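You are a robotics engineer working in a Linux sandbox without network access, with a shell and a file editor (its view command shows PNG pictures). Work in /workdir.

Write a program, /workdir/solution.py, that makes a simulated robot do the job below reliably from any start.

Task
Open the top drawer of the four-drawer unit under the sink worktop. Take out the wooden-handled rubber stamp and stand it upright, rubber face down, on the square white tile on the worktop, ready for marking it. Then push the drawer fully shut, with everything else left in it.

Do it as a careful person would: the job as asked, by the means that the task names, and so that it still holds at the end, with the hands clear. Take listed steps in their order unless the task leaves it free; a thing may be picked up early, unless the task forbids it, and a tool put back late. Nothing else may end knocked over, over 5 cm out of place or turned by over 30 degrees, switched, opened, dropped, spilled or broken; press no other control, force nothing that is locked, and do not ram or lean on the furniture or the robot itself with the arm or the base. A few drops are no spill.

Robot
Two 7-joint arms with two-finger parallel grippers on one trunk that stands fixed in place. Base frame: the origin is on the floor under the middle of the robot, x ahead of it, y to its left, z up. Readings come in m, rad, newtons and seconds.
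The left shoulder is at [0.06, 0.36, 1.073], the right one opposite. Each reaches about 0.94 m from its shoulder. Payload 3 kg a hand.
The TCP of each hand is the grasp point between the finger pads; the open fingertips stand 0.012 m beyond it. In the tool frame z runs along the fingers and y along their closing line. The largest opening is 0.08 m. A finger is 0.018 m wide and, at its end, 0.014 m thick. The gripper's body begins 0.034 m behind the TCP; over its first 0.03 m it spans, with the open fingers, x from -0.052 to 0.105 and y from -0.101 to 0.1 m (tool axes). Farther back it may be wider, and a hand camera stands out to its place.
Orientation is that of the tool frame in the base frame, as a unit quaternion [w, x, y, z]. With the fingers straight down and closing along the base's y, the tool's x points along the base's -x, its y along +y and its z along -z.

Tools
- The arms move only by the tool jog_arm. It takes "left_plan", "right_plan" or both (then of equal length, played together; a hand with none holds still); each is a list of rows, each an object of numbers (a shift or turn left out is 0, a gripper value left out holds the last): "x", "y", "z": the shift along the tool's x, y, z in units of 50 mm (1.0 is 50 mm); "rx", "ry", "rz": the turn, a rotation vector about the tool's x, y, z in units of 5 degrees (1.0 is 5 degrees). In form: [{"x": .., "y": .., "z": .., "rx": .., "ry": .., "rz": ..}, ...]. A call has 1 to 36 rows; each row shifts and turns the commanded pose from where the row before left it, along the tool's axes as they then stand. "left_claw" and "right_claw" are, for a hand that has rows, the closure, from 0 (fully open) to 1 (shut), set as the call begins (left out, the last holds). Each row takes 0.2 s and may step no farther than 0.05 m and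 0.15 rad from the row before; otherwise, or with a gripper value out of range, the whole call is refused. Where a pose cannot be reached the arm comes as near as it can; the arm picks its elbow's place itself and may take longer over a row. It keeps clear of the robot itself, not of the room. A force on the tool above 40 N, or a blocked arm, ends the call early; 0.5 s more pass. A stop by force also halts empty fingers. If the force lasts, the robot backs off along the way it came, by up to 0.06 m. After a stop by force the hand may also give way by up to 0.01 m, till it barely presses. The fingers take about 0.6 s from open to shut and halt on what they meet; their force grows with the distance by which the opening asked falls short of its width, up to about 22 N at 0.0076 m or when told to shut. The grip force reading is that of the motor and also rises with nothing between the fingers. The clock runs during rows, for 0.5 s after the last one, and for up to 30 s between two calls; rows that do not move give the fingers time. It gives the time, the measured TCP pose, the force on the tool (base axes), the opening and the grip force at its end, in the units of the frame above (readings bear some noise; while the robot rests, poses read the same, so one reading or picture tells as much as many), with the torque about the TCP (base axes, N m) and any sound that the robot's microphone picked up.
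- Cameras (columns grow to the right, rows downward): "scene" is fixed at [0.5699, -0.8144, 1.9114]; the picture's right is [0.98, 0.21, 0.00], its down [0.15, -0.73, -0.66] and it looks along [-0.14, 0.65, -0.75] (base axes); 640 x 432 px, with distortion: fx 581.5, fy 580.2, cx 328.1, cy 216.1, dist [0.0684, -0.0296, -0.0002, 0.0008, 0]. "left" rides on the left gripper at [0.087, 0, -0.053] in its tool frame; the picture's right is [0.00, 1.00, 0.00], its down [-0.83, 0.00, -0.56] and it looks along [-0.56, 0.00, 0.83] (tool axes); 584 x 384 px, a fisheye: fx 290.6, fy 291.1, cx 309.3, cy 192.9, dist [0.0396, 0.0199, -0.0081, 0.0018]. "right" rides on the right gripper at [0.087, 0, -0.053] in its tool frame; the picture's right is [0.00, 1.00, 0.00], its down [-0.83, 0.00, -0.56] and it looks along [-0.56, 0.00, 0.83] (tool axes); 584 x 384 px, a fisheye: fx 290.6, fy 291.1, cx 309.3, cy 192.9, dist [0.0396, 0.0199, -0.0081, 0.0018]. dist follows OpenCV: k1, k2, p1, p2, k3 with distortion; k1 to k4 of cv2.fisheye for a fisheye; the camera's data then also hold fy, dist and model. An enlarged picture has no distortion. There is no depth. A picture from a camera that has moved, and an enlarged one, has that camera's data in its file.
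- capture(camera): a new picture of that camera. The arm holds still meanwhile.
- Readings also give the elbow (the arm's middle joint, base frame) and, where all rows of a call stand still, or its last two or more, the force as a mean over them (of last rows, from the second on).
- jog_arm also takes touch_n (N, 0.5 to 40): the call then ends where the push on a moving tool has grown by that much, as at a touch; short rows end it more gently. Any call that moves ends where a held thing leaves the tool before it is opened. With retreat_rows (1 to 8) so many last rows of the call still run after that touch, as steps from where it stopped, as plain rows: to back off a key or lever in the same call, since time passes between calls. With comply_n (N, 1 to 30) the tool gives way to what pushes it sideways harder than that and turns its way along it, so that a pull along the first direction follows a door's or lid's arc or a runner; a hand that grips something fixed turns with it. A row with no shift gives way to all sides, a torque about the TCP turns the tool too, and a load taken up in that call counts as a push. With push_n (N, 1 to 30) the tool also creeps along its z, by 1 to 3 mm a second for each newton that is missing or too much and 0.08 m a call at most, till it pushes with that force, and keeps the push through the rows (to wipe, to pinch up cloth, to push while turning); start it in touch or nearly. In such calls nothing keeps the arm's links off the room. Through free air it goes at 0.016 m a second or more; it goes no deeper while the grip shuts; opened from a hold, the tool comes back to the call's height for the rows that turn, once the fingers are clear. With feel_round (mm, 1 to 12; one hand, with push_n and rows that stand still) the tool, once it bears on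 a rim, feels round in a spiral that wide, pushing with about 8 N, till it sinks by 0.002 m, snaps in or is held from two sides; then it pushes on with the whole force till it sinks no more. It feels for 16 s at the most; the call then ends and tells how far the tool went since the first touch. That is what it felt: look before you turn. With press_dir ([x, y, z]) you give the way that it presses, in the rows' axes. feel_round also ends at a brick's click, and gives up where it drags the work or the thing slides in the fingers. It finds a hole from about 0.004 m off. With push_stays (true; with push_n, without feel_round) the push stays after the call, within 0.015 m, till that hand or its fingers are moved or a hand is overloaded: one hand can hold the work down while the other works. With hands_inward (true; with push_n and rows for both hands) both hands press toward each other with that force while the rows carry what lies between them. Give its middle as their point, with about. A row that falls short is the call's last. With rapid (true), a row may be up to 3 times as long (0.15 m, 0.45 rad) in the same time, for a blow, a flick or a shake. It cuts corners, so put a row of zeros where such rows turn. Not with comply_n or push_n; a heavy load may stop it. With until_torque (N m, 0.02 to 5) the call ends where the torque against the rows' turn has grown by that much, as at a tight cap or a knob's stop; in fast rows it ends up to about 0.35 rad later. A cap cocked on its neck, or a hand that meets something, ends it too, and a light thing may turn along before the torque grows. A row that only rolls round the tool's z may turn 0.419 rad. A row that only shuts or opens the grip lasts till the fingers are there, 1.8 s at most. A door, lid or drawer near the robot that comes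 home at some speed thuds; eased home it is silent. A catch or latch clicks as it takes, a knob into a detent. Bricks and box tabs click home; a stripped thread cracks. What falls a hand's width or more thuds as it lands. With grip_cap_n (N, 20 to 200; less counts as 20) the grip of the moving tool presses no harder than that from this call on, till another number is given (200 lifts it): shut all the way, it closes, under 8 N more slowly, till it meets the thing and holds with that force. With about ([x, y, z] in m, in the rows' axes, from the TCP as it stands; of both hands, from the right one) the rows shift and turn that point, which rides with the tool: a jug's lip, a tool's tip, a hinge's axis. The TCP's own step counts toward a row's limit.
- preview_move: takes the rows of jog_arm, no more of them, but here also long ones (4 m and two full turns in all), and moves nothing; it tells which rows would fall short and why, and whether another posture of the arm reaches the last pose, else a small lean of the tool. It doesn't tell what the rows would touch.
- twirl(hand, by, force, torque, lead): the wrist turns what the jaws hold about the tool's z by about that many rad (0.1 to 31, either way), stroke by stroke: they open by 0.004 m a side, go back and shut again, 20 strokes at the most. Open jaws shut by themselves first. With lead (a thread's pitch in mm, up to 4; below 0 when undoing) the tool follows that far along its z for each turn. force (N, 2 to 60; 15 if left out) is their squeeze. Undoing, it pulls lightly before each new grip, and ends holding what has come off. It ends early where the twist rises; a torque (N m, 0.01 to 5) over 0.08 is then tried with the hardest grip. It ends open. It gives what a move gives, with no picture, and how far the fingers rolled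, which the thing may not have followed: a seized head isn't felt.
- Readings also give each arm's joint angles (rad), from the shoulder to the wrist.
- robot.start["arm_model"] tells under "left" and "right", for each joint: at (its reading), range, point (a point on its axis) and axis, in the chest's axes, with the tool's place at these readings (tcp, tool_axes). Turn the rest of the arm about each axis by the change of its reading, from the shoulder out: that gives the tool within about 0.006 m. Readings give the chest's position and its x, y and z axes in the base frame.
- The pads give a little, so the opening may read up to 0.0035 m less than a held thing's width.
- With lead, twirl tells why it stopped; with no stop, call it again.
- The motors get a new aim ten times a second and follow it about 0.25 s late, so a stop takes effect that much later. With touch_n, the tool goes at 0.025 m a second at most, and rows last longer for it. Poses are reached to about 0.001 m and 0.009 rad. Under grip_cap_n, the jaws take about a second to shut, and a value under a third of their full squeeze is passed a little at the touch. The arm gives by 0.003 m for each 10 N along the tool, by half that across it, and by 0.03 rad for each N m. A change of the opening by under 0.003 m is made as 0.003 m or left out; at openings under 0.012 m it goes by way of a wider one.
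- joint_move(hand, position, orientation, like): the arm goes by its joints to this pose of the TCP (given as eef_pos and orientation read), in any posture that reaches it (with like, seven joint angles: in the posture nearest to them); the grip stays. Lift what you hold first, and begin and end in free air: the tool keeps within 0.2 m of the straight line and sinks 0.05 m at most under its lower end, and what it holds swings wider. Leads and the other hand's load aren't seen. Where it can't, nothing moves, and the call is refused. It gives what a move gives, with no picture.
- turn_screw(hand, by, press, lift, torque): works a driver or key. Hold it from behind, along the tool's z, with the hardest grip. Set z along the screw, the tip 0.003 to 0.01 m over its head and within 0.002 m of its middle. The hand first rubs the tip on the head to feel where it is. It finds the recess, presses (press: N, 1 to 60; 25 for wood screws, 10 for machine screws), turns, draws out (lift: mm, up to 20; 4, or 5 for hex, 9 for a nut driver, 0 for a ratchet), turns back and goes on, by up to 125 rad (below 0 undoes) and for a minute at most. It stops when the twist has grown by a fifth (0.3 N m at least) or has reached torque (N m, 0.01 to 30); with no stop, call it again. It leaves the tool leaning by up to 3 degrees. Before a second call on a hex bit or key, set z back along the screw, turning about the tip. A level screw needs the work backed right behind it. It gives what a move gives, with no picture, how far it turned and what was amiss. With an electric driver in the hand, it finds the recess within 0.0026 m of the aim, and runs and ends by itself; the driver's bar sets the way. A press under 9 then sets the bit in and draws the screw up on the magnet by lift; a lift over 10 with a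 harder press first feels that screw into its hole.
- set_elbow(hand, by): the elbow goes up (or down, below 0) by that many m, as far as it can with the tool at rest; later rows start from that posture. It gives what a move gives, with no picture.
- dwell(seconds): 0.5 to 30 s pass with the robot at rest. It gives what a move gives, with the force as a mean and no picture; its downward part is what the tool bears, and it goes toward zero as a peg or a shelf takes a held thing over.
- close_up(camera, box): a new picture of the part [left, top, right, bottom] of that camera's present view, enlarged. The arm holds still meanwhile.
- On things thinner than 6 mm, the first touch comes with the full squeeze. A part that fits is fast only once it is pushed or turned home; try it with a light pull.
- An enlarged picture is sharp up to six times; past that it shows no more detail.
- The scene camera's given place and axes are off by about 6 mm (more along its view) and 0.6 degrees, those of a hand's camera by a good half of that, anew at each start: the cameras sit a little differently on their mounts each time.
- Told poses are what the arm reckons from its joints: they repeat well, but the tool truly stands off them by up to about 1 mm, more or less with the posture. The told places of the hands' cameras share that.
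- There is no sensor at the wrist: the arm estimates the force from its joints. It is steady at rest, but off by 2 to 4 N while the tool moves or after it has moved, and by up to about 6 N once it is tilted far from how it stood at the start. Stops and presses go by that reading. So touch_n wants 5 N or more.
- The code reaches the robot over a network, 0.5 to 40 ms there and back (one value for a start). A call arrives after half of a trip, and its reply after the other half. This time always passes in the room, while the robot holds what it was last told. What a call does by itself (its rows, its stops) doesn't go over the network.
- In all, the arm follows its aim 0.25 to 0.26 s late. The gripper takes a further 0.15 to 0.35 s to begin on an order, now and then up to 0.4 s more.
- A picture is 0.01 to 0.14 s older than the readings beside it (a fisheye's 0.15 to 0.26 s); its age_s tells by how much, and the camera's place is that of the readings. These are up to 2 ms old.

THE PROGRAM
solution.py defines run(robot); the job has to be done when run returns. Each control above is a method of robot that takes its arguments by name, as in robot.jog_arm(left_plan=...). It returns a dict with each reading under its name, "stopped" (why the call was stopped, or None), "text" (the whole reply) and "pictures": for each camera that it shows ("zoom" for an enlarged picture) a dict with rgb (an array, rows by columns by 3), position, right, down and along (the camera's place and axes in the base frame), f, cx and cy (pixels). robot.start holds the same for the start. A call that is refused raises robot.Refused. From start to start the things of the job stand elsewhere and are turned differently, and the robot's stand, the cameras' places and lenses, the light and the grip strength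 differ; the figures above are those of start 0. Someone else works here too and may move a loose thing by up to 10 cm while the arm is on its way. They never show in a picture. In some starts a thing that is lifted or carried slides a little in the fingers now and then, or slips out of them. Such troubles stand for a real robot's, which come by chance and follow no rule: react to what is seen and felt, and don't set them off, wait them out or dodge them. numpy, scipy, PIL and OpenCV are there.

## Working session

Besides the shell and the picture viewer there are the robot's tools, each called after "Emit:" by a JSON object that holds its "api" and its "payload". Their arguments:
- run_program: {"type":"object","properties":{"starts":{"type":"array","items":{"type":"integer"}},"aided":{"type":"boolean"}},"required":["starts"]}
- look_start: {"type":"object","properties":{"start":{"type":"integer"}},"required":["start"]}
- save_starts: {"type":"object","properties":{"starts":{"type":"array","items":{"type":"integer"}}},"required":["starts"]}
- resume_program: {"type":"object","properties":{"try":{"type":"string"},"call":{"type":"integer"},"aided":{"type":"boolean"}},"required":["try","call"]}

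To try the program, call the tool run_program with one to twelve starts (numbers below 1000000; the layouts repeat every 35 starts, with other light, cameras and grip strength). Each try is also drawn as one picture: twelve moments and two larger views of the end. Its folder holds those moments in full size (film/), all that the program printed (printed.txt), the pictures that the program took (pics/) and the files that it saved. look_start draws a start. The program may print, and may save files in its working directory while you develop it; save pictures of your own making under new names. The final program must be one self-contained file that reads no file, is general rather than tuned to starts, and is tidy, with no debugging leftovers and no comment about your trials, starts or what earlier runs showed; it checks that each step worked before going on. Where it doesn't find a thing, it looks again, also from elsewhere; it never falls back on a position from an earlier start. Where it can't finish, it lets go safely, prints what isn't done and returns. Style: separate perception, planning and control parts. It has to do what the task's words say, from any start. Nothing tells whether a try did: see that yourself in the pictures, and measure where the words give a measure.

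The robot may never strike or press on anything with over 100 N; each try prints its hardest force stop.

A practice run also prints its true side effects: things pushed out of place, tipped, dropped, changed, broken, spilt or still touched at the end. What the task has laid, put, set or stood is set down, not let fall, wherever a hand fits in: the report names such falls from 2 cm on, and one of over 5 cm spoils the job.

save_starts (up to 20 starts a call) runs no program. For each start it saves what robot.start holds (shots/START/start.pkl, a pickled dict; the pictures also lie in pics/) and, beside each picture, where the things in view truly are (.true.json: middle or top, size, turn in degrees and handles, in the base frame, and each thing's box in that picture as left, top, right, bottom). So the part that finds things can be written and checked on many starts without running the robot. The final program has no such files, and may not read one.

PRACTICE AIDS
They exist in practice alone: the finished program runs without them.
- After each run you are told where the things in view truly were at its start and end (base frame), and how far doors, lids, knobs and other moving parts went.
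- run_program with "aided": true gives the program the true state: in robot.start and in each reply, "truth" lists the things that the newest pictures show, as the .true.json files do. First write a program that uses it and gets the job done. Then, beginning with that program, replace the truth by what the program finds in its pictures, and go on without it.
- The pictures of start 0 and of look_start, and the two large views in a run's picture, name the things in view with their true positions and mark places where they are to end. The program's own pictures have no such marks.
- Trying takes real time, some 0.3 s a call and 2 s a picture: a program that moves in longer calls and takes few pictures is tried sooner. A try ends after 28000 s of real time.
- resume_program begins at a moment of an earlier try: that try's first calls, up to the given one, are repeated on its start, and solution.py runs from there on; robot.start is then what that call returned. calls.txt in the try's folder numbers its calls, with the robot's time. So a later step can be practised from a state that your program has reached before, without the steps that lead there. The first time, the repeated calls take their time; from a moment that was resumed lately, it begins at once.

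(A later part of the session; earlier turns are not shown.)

Emit:
{"api": "run_program", "payload": {"starts": [89,90,91,92,93,94,95,96,97,98,99,100]}}

```text
start 89: the program ran to its end; ended at 244 s after 130 calls; force stops 0; side effects: none; picture: runs/030_start89/film.png
truly, at the start (base frame, m): top worktop drawer middle [0.776, 0.013, 0.788], slid to 0.0 (shut 0.0, open 0.475); blank tile middle [0.597, -0.074, 0.913], turned 50.0 degrees; sponge middle [0.648, 0.17, 0.926]; storage jar lid middle [0.848, -0.15, 1.004], turned -90.0 degrees; storage jar middle [0.848, -0.15, 0.96], turned -90.0 degrees; water spray trigger middle [0.977, 0.13, 1.09], turned to -0.0 degrees (shut 0.0, open 20.0)
truly, at the end (base frame, m): top worktop drawer middle [0.776, 0.013, 0.788], slid to 0.0 (shut 0.0, open 0.475); rubber stamp middle [0.598, -0.074, 0.954], turned -156.0 degrees; blank tile middle [0.597, -0.074, 0.913], turned 50.0 degrees
truly, parts that move: top worktop drawer slides from 0 (shut) to 475 (open) mm: 0 at the start, 0 to 299.2 on the way, 0 at the end; water spray trigger turns from 0 (shut) to 20 (open) degrees: -0 at the start, -0 to -0 on the way, -0 at the end; second worktop drawer slides from 0 (shut) to 475 (open) mm: 0 at the start, 0 to 0 on the way, 0 at the end; third worktop drawer slides from 0 (shut) to 475 (open) mm: 0 at the start, 0 to 0 on the way, 0 at the end
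The stamp stands on the tile and the drawer is shut.

start 90: the program ran to its end; ended at 238 s after 131 calls; force stops 0; side effects: none; picture: runs/030_start90/film.png
truly, at the start (base frame, m): top worktop drawer middle [0.926, -0.037, 0.788], slid to 0.0 (shut 0.0, open 0.475); blank tile middle [0.743, -0.05, 0.913], turned 62.0 degrees; sponge middle [0.798, 0.12, 0.926]; storage jar lid middle [0.998, -0.2, 1.004], turned -90.0 degrees
truly, at the end (base frame, m): top worktop drawer middle [0.926, -0.037, 0.788], slid to 0.0 (shut 0.0, open 0.475); rubber stamp middle [0.742, -0.048, 0.954], turned -124.0 degrees; blank tile middle [0.743, -0.05, 0.913], turned 62.0 degrees
truly, parts that move: top worktop drawer slides from 0 (shut) to 475 (open) mm: 0 at the start, 0 to 298.8 on the way, 0 at the end; water spray trigger turns from 0 (shut) to 20 (open) degrees: -0 at the start, -0 to -0 on the way, -0 at the end; second worktop drawer slides from 0 (shut) to 475 (open) mm: 0 at the start, 0 to 0 on the way, 0 at the end; third worktop drawer slides from 0 (shut) to 475 (open) mm: 0 at the start, 0 to 0 on the way, 0 at the end
The stamp stands on the tile and the drawer is shut.

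start 91: the program ran to its end; ended at 239 s after 128 calls; force stops 0; side effects: none; picture: runs/030_start91/film.png
truly, at the start (base frame, m): top worktop drawer middle [0.826, -0.037, 0.788], slid to 0.0 (shut 0.0, open 0.475); blank tile middle [0.847, -0.018, 0.913], turned 62.0 degrees; sponge middle [0.698, 0.12, 0.926]
truly, at the end (base frame, m): top worktop drawer middle [0.826, -0.037, 0.788], slid to 0.0001 (shut 0.0, open 0.475); rubber stamp middle [0.846, -0.018, 0.954], turned -118.0 degrees; blank tile middle [0.847, -0.018, 0.913], turned 62.0 degrees
truly, parts that move: top worktop drawer slides from 0 (shut) to 475 (open) mm: 0 at the start, 0 to 299.1 on the way, 0.1 at the end; water spray trigger turns from 0 (shut) to 20 (open) degrees: -0 at the start, -0 to -0 on the way, -0 at the end; second worktop drawer slides from 0 (shut) to 475 (open) mm: 0 at the start, 0 to 0 on the way, 0 at the end; third worktop drawer slides from 0 (shut) to 475 (open) mm: 0 at the start, 0 to 0 on the way, 0 at the end
The stamp stands on the tile and the drawer is shut.

start 92: the program ran to its end; ended at 232 s after 128 calls; force stops 0; side effects: none; picture: runs/030_start92/film.png
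truly, at the start (base frame, m): top worktop drawer middle [0.876, -0.087, 0.788], slid to 0.0 (shut 0.0, open 0.475); blank tile middle [0.87, -0.089, 0.913], turned 149.0 degrees; sponge middle [0.748, 0.07, 0.926]
truly, at the end (base frame, m): top worktop drawer middle [0.876, -0.087, 0.788], slid to 0.0 (shut 0.0, open 0.475); rubber stamp middle [0.87, -0.085, 0.954], turned 68.0 degrees; blank tile middle [0.87, -0.089, 0.913], turned 149.0 degrees
truly, parts that move: top worktop drawer slides from 0 (shut) to 475 (open) mm: 0 at the start, 0 to 300.6 on the way, 0 at the end; water spray trigger turns from 0 (shut) to 20 (open) degrees: -0 at the start, -0 to -0 on the way, -0 at the end; second worktop drawer slides from 0 (shut) to 475 (open) mm: 0 at the start, 0 to 0 on the way, 0 at the end; third worktop drawer slides from 0 (shut) to 475 (open) mm: 0 at the start, 0 to 0 on the way, 0 at the end
The stamp stands on the tile and the drawer is shut.

start 93: the program ran to its end; ended at 242 s after 134 calls; force stops 0; side effects: none; picture: runs/030_start93/film.png
truly, at the start (base frame, m): top worktop drawer middle [0.926, 0.063, 0.788], slid to 0.0 (shut 0.0, open 0.475); blank tile middle [0.85, -0.116, 0.913], turned 79.0 degrees; sponge middle [0.798, 0.22, 0.926]
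truly, at the end (base frame, m): top worktop drawer middle [0.926, 0.063, 0.788], slid to 0.0 (shut 0.0, open 0.475); rubber stamp middle [0.85, -0.113, 0.954], turned -40.0 degrees; blank tile middle [0.85, -0.116, 0.913], turned 79.0 degrees
truly, parts that move: top worktop drawer slides from 0 (shut) to 475 (open) mm: 0 at the start, 0 to 298.3 on the way, 0 at the end; water spray trigger turns from 0 (shut) to 20 (open) degrees: -0 at the start, -0 to -0 on the way, -0 at the end; second worktop drawer slides from 0 (shut) to 475 (open) mm: 0 at the start, 0 to 0 on the way, 0 at the end; third worktop drawer slides from 0 (shut) to 475 (open) mm: 0 at the start, 0 to 0 on the way, 0 at the end
The stamp stands on the tile and the drawer is shut.

start 94: the program ran to its end; ended at 231 s after 133 calls; force stops 0; side effects: none; picture: runs/030_start94/film.png
truly, at the start (base frame, m): top worktop drawer middle [0.776, 0.014, 0.788], slid to 0.0 (shut 0.0, open 0.475); blank tile middle [0.599, -0.131, 0.913], turned 24.0 degrees; sponge middle [0.648, 0.17, 0.926]; storage jar lid middle [0.848, -0.15, 1.004], turned -90.0 degrees; storage jar middle [0.848, -0.15, 0.96], turned -90.0 degrees; water spray trigger middle [0.977, 0.13, 1.09], turned to -0.0 degrees (shut 0.0, open 20.0)
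truly, at the end (base frame, m): top worktop drawer middle [0.776, 0.014, 0.788], slid to 0.0003 (shut 0.0, open 0.475); rubber stamp middle [0.598, -0.131, 0.954], turned -176.0 degrees; blank tile middle [0.599, -0.131, 0.913], turned 24.0 degrees
truly, parts that move: top worktop drawer slides from 0 (shut) to 475 (open) mm: 0 at the start, 0 to 298.3 on the way, 0.3 at the end; water spray trigger turns from 0 (shut) to 20 (open) degrees: -0 at the start, -0 to -0 on the way, -0 at the end; second worktop drawer slides from 0 (shut) to 475 (open) mm: 0 at the start, 0 to 0 on the way, 0 at the end; third worktop drawer slides from 0 (shut) to 475 (open) mm: 0 at the start, 0 to 0 on the way, 0 at the end
The stamp stands on the tile and the drawer is shut.

start 95: the program ran to its end; ended at 248 s after 132 calls; force stops 0; side effects: none; picture: runs/030_start95/film.png
truly, at the start (base frame, m): top worktop drawer middle [0.976, -0.087, 0.788], slid to 0.0 (shut 0.0, open 0.475); blank tile middle [0.855, -0.133, 0.913], turned 88.0 degrees; sponge middle [0.848, 0.07, 0.926]
truly, at the end (base frame, m): top worktop drawer middle [0.976, -0.087, 0.788], slid to 0.0 (shut 0.0, open 0.475); rubber stamp middle [0.863, -0.129, 0.954], turned 105.0 degrees; blank tile middle [0.855, -0.133, 0.913], turned 88.0 degrees
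truly, parts that move: top worktop drawer slides from 0 (shut) to 475 (open) mm: 0 at the start, 0 to 297.9 on the way, 0 at the end; water spray trigger turns from 0 (shut) to 20 (open) degrees: -0 at the start, -0 to -0 on the way, -0 at the end; second worktop drawer slides from 0 (shut) to 475 (open) mm: 0 at the start, 0 to 0 on the way, 0 at the end; third worktop drawer slides from 0 (shut) to 475 (open) mm: 0 at the start, 0 to 0 on the way, 0 at the end
The stamp stands on the tile and the drawer is shut.

start 96: the program ran to its end; ended at 234 s after 126 calls; force stops 0; side effects: none; picture: runs/030_start96/film.png
truly, at the start (base frame, m): top worktop drawer middle [0.876, 0.013, 0.788], slid to 0.0 (shut 0.0, open 0.475); blank tile middle [0.724, -0.011, 0.913], turned -158.0 degrees; sponge middle [0.748, 0.17, 0.926]; storage jar lid middle [0.948, -0.15, 1.004], turned -90.0 degrees; storage jar middle [0.948, -0.15, 0.96], turned -90.0 degrees
truly, at the end (base frame, m): top worktop drawer middle [0.876, 0.013, 0.788], slid to 0.0 (shut 0.0, open 0.475); rubber stamp middle [0.725, -0.017, 0.954], turned -161.0 degrees; blank tile middle [0.724, -0.011, 0.913], turned -158.0 degrees
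truly, parts that move: top worktop drawer slides from 0 (shut) to 475 (open) mm: 0 at the start, 0 to 299.5 on the way, 0 at the end; water spray trigger turns from 0 (shut) to 20 (open) degrees: -0 at the start, -0 to -0 on the way, -0 at the end; second worktop drawer slides from 0 (shut) to 475 (open) mm: 0 at the start, 0 to 0 on the way, 0 at the end; third worktop drawer slides from 0 (shut) to 475 (open) mm: 0 at the start, 0 to 0 on the way, 0 at the end
The stamp stands on the tile and the drawer is shut.

start 97: the program ran to its end; ended at 249 s after 132 calls; force stops 0; side effects: none; picture: runs/030_start97/film.png
truly, at the start (base frame, m): top worktop drawer middle [0.976, 0.013, 0.788], slid to 0.0 (shut 0.0, open 0.475); blank tile middle [0.838, -0.06, 0.913], turned -104.0 degrees; sponge middle [0.848, 0.17, 0.926]
truly, at the end (base frame, m): top worktop drawer middle [0.976, 0.013, 0.788], slid to 0.0001 (shut 0.0, open 0.475); rubber stamp middle [0.838, -0.06, 0.954], turned 69.0 degrees; blank tile middle [0.838, -0.06, 0.913], turned -104.0 degrees
truly, parts that move: top worktop drawer slides from 0 (shut) to 475 (open) mm: 0 at the start, 0 to 296.1 on the way, 0.1 at the end; water spray trigger turns from 0 (shut) to 20 (open) degrees: -0 at the start, -0 to -0 on the way, -0 at the end; second worktop drawer slides from 0 (shut) to 475 (open) mm: 0 at the start, 0 to 0 on the way, 0 at the end; third worktop drawer slides from 0 (shut) to 475 (open) mm: 0 at the start, 0 to 0 on the way, 0 at the end
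The stamp stands on the tile and the drawer is shut.

start 98: the program ran to its end; ended at 230 s after 127 calls; force stops 0; side effects: none; picture: runs/030_start98/film.png
truly, at the start (base frame, m): top worktop drawer middle [0.826, -0.036, 0.788], slid to 0.0 (shut 0.0, open 0.475); blank tile middle [0.785, -0.009, 0.913], turned 4.0 degrees; sponge middle [0.698, 0.12, 0.926]; storage jar lid middle [0.898, -0.2, 1.004], turned -90.0 degrees; storage jar middle [0.898, -0.2, 0.96], turned -90.0 degrees
truly, at the end (base frame, m): top worktop drawer middle [0.826, -0.036, 0.788], slid to 0.0 (shut 0.0, open 0.475); rubber stamp middle [0.784, -0.008, 0.954], turned 178.0 degrees; blank tile middle [0.785, -0.009, 0.913], turned 4.0 degrees
truly, parts that move: top worktop drawer slides from 0 (shut) to 475 (open) mm: 0 at the start, 0 to 298.8 on the way, 0 at the end; water spray trigger turns from 0 (shut) to 20 (open) degrees: -0 at the start, -0 to -0 on the way, -0 at the end; second worktop drawer slides from 0 (shut) to 475 (open) mm: 0 at the start, 0 to 0 on the way, 0 at the end; third worktop drawer slides from 0 (shut) to 475 (open) mm: 0 at the start, 0 to 0 on the way, 0 at the end
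The stamp stands on the tile and the drawer is shut.

start 99: the program ran to its end; ended at 237 s after 130 calls; force stops 0; side effects: none; picture: runs/030_start99/film.png
truly, at the start (base frame, m): top worktop drawer middle [0.926, -0.037, 0.788], slid to 0.0 (shut 0.0, open 0.475); blank tile middle [0.809, -0.168, 0.913], turned 176.0 degrees; sponge middle [0.798, 0.12, 0.926]
truly, at the end (base frame, m): top worktop drawer middle [0.926, -0.037, 0.788], slid to 0.0001 (shut 0.0, open 0.475); rubber stamp middle [0.811, -0.165, 0.954], turned 115.0 degrees; blank tile middle [0.809, -0.168, 0.913], turned 176.0 degrees
truly, parts that move: top worktop drawer slides from 0 (shut) to 475 (open) mm: 0 at the start, 0 to 299.5 on the way, 0.1 at the end; water spray trigger turns from 0 (shut) to 20 (open) degrees: -0 at the start, -0 to -0 on the way, -0 at the end; second worktop drawer slides from 0 (shut) to 475 (open) mm: 0 at the start, 0 to 0 on the way, 0 at the end; third worktop drawer slides from 0 (shut) to 475 (open) mm: 0 at the start, 0 to 0 on the way, 0 at the end
The stamp stands on the tile and the drawer is shut.

start 100: the program ran to its end; ended at 228 s after 124 calls; force stops 0; side effects: none; picture: runs/030_start100/film.png
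truly, at the start (base frame, m): top worktop drawer middle [0.826, 0.063, 0.788], slid to 0.0 (shut 0.0, open 0.475); blank tile middle [0.777, -0.055, 0.913], turned -115.0 degrees; sponge middle [0.698, 0.22, 0.926]; storage jar lid middle [0.898, -0.1, 1.004], turned -90.0 degrees; storage jar middle [0.898, -0.1, 0.96], turned -90.0 degrees
truly, at the end (base frame, m): top worktop drawer middle [0.826, 0.063, 0.788], slid to 0.0 (shut 0.0, open 0.475); rubber stamp middle [0.774, -0.054, 0.954], turned 48.0 degrees; blank tile middle [0.777, -0.055, 0.913], turned -115.0 degrees
truly, parts that move: top worktop drawer slides from 0 (shut) to 475 (open) mm: 0 at the start, 0 to 297.1 on the way, 0 at the end; water spray trigger turns from 0 (shut) to 20 (open) degrees: -0 at the start, -0 to -0 on the way, -0 at the end; second worktop drawer slides from 0 (shut) to 475 (open) mm: 0 at the start, 0 to 0 on the way, 0 at the end; third worktop drawer slides from 0 (shut) to 475 (open) mm: 0 at the start, 0 to 0 on the way, 0 at the end
The stamp stands on the tile and the drawer is shut.
```

View /workdir/runs/029_start110/film.png

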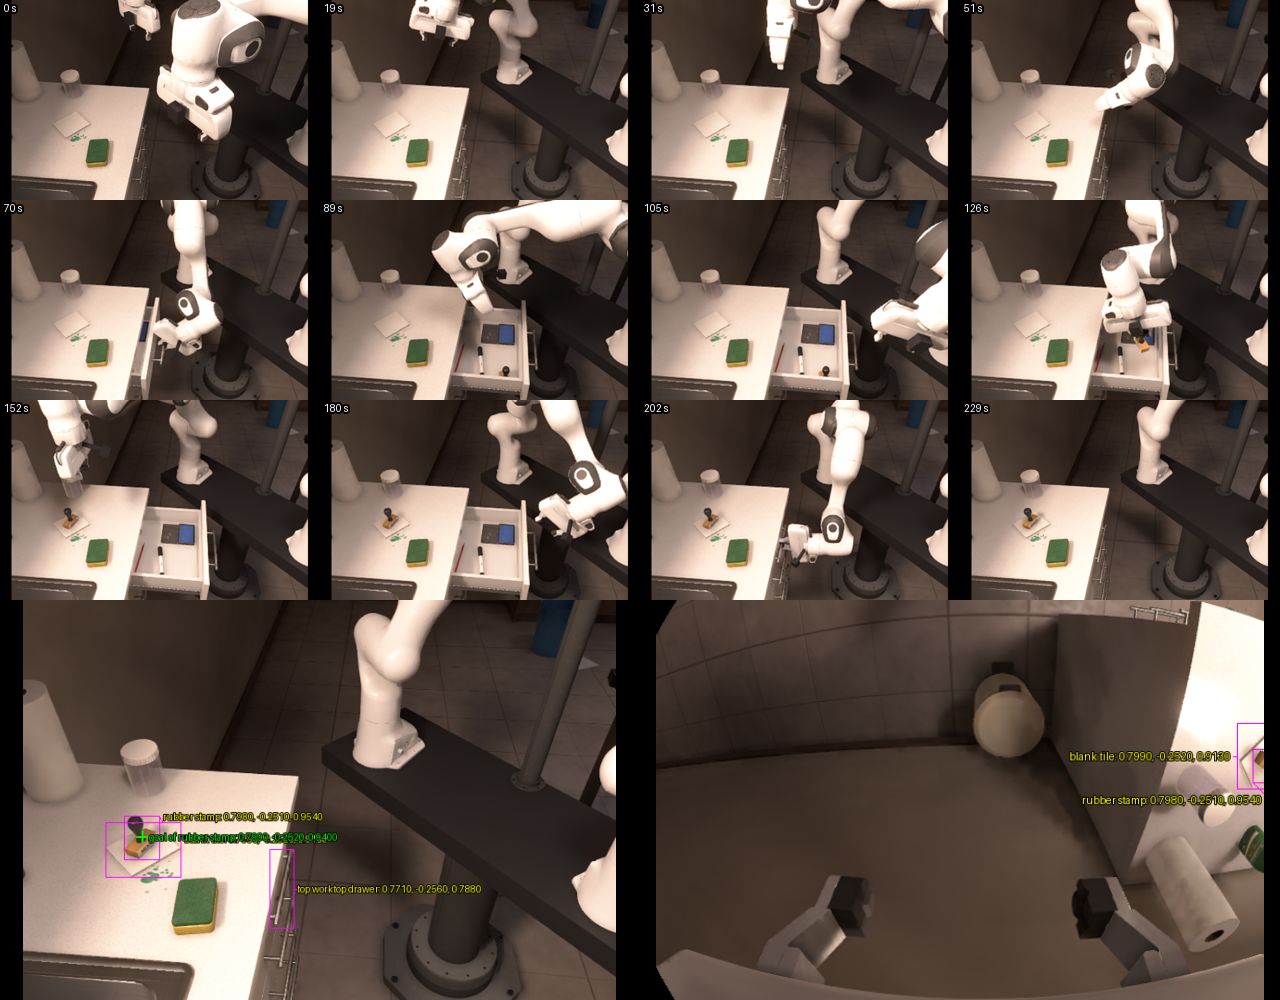

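```bash
cd /workdir; cmp solution.py runs/029_start82/solution.py && cmp solution.py runs/030_start100/solution.py && echo same; cat runs/029_*/printed.txt runs/030_*/printed.txt | sort | uniq -c; grep -nE "^(import|from) " solution.py
```

```text
same
     24 The stamp stands on the tile and the drawer is shut.
7:import itertools
8:from collections import namedtuple
10:import cv2
11:import numpy as np
12:from scipy import ndimage, optimize
13:from scipy.spatial.transform import Rotation
```

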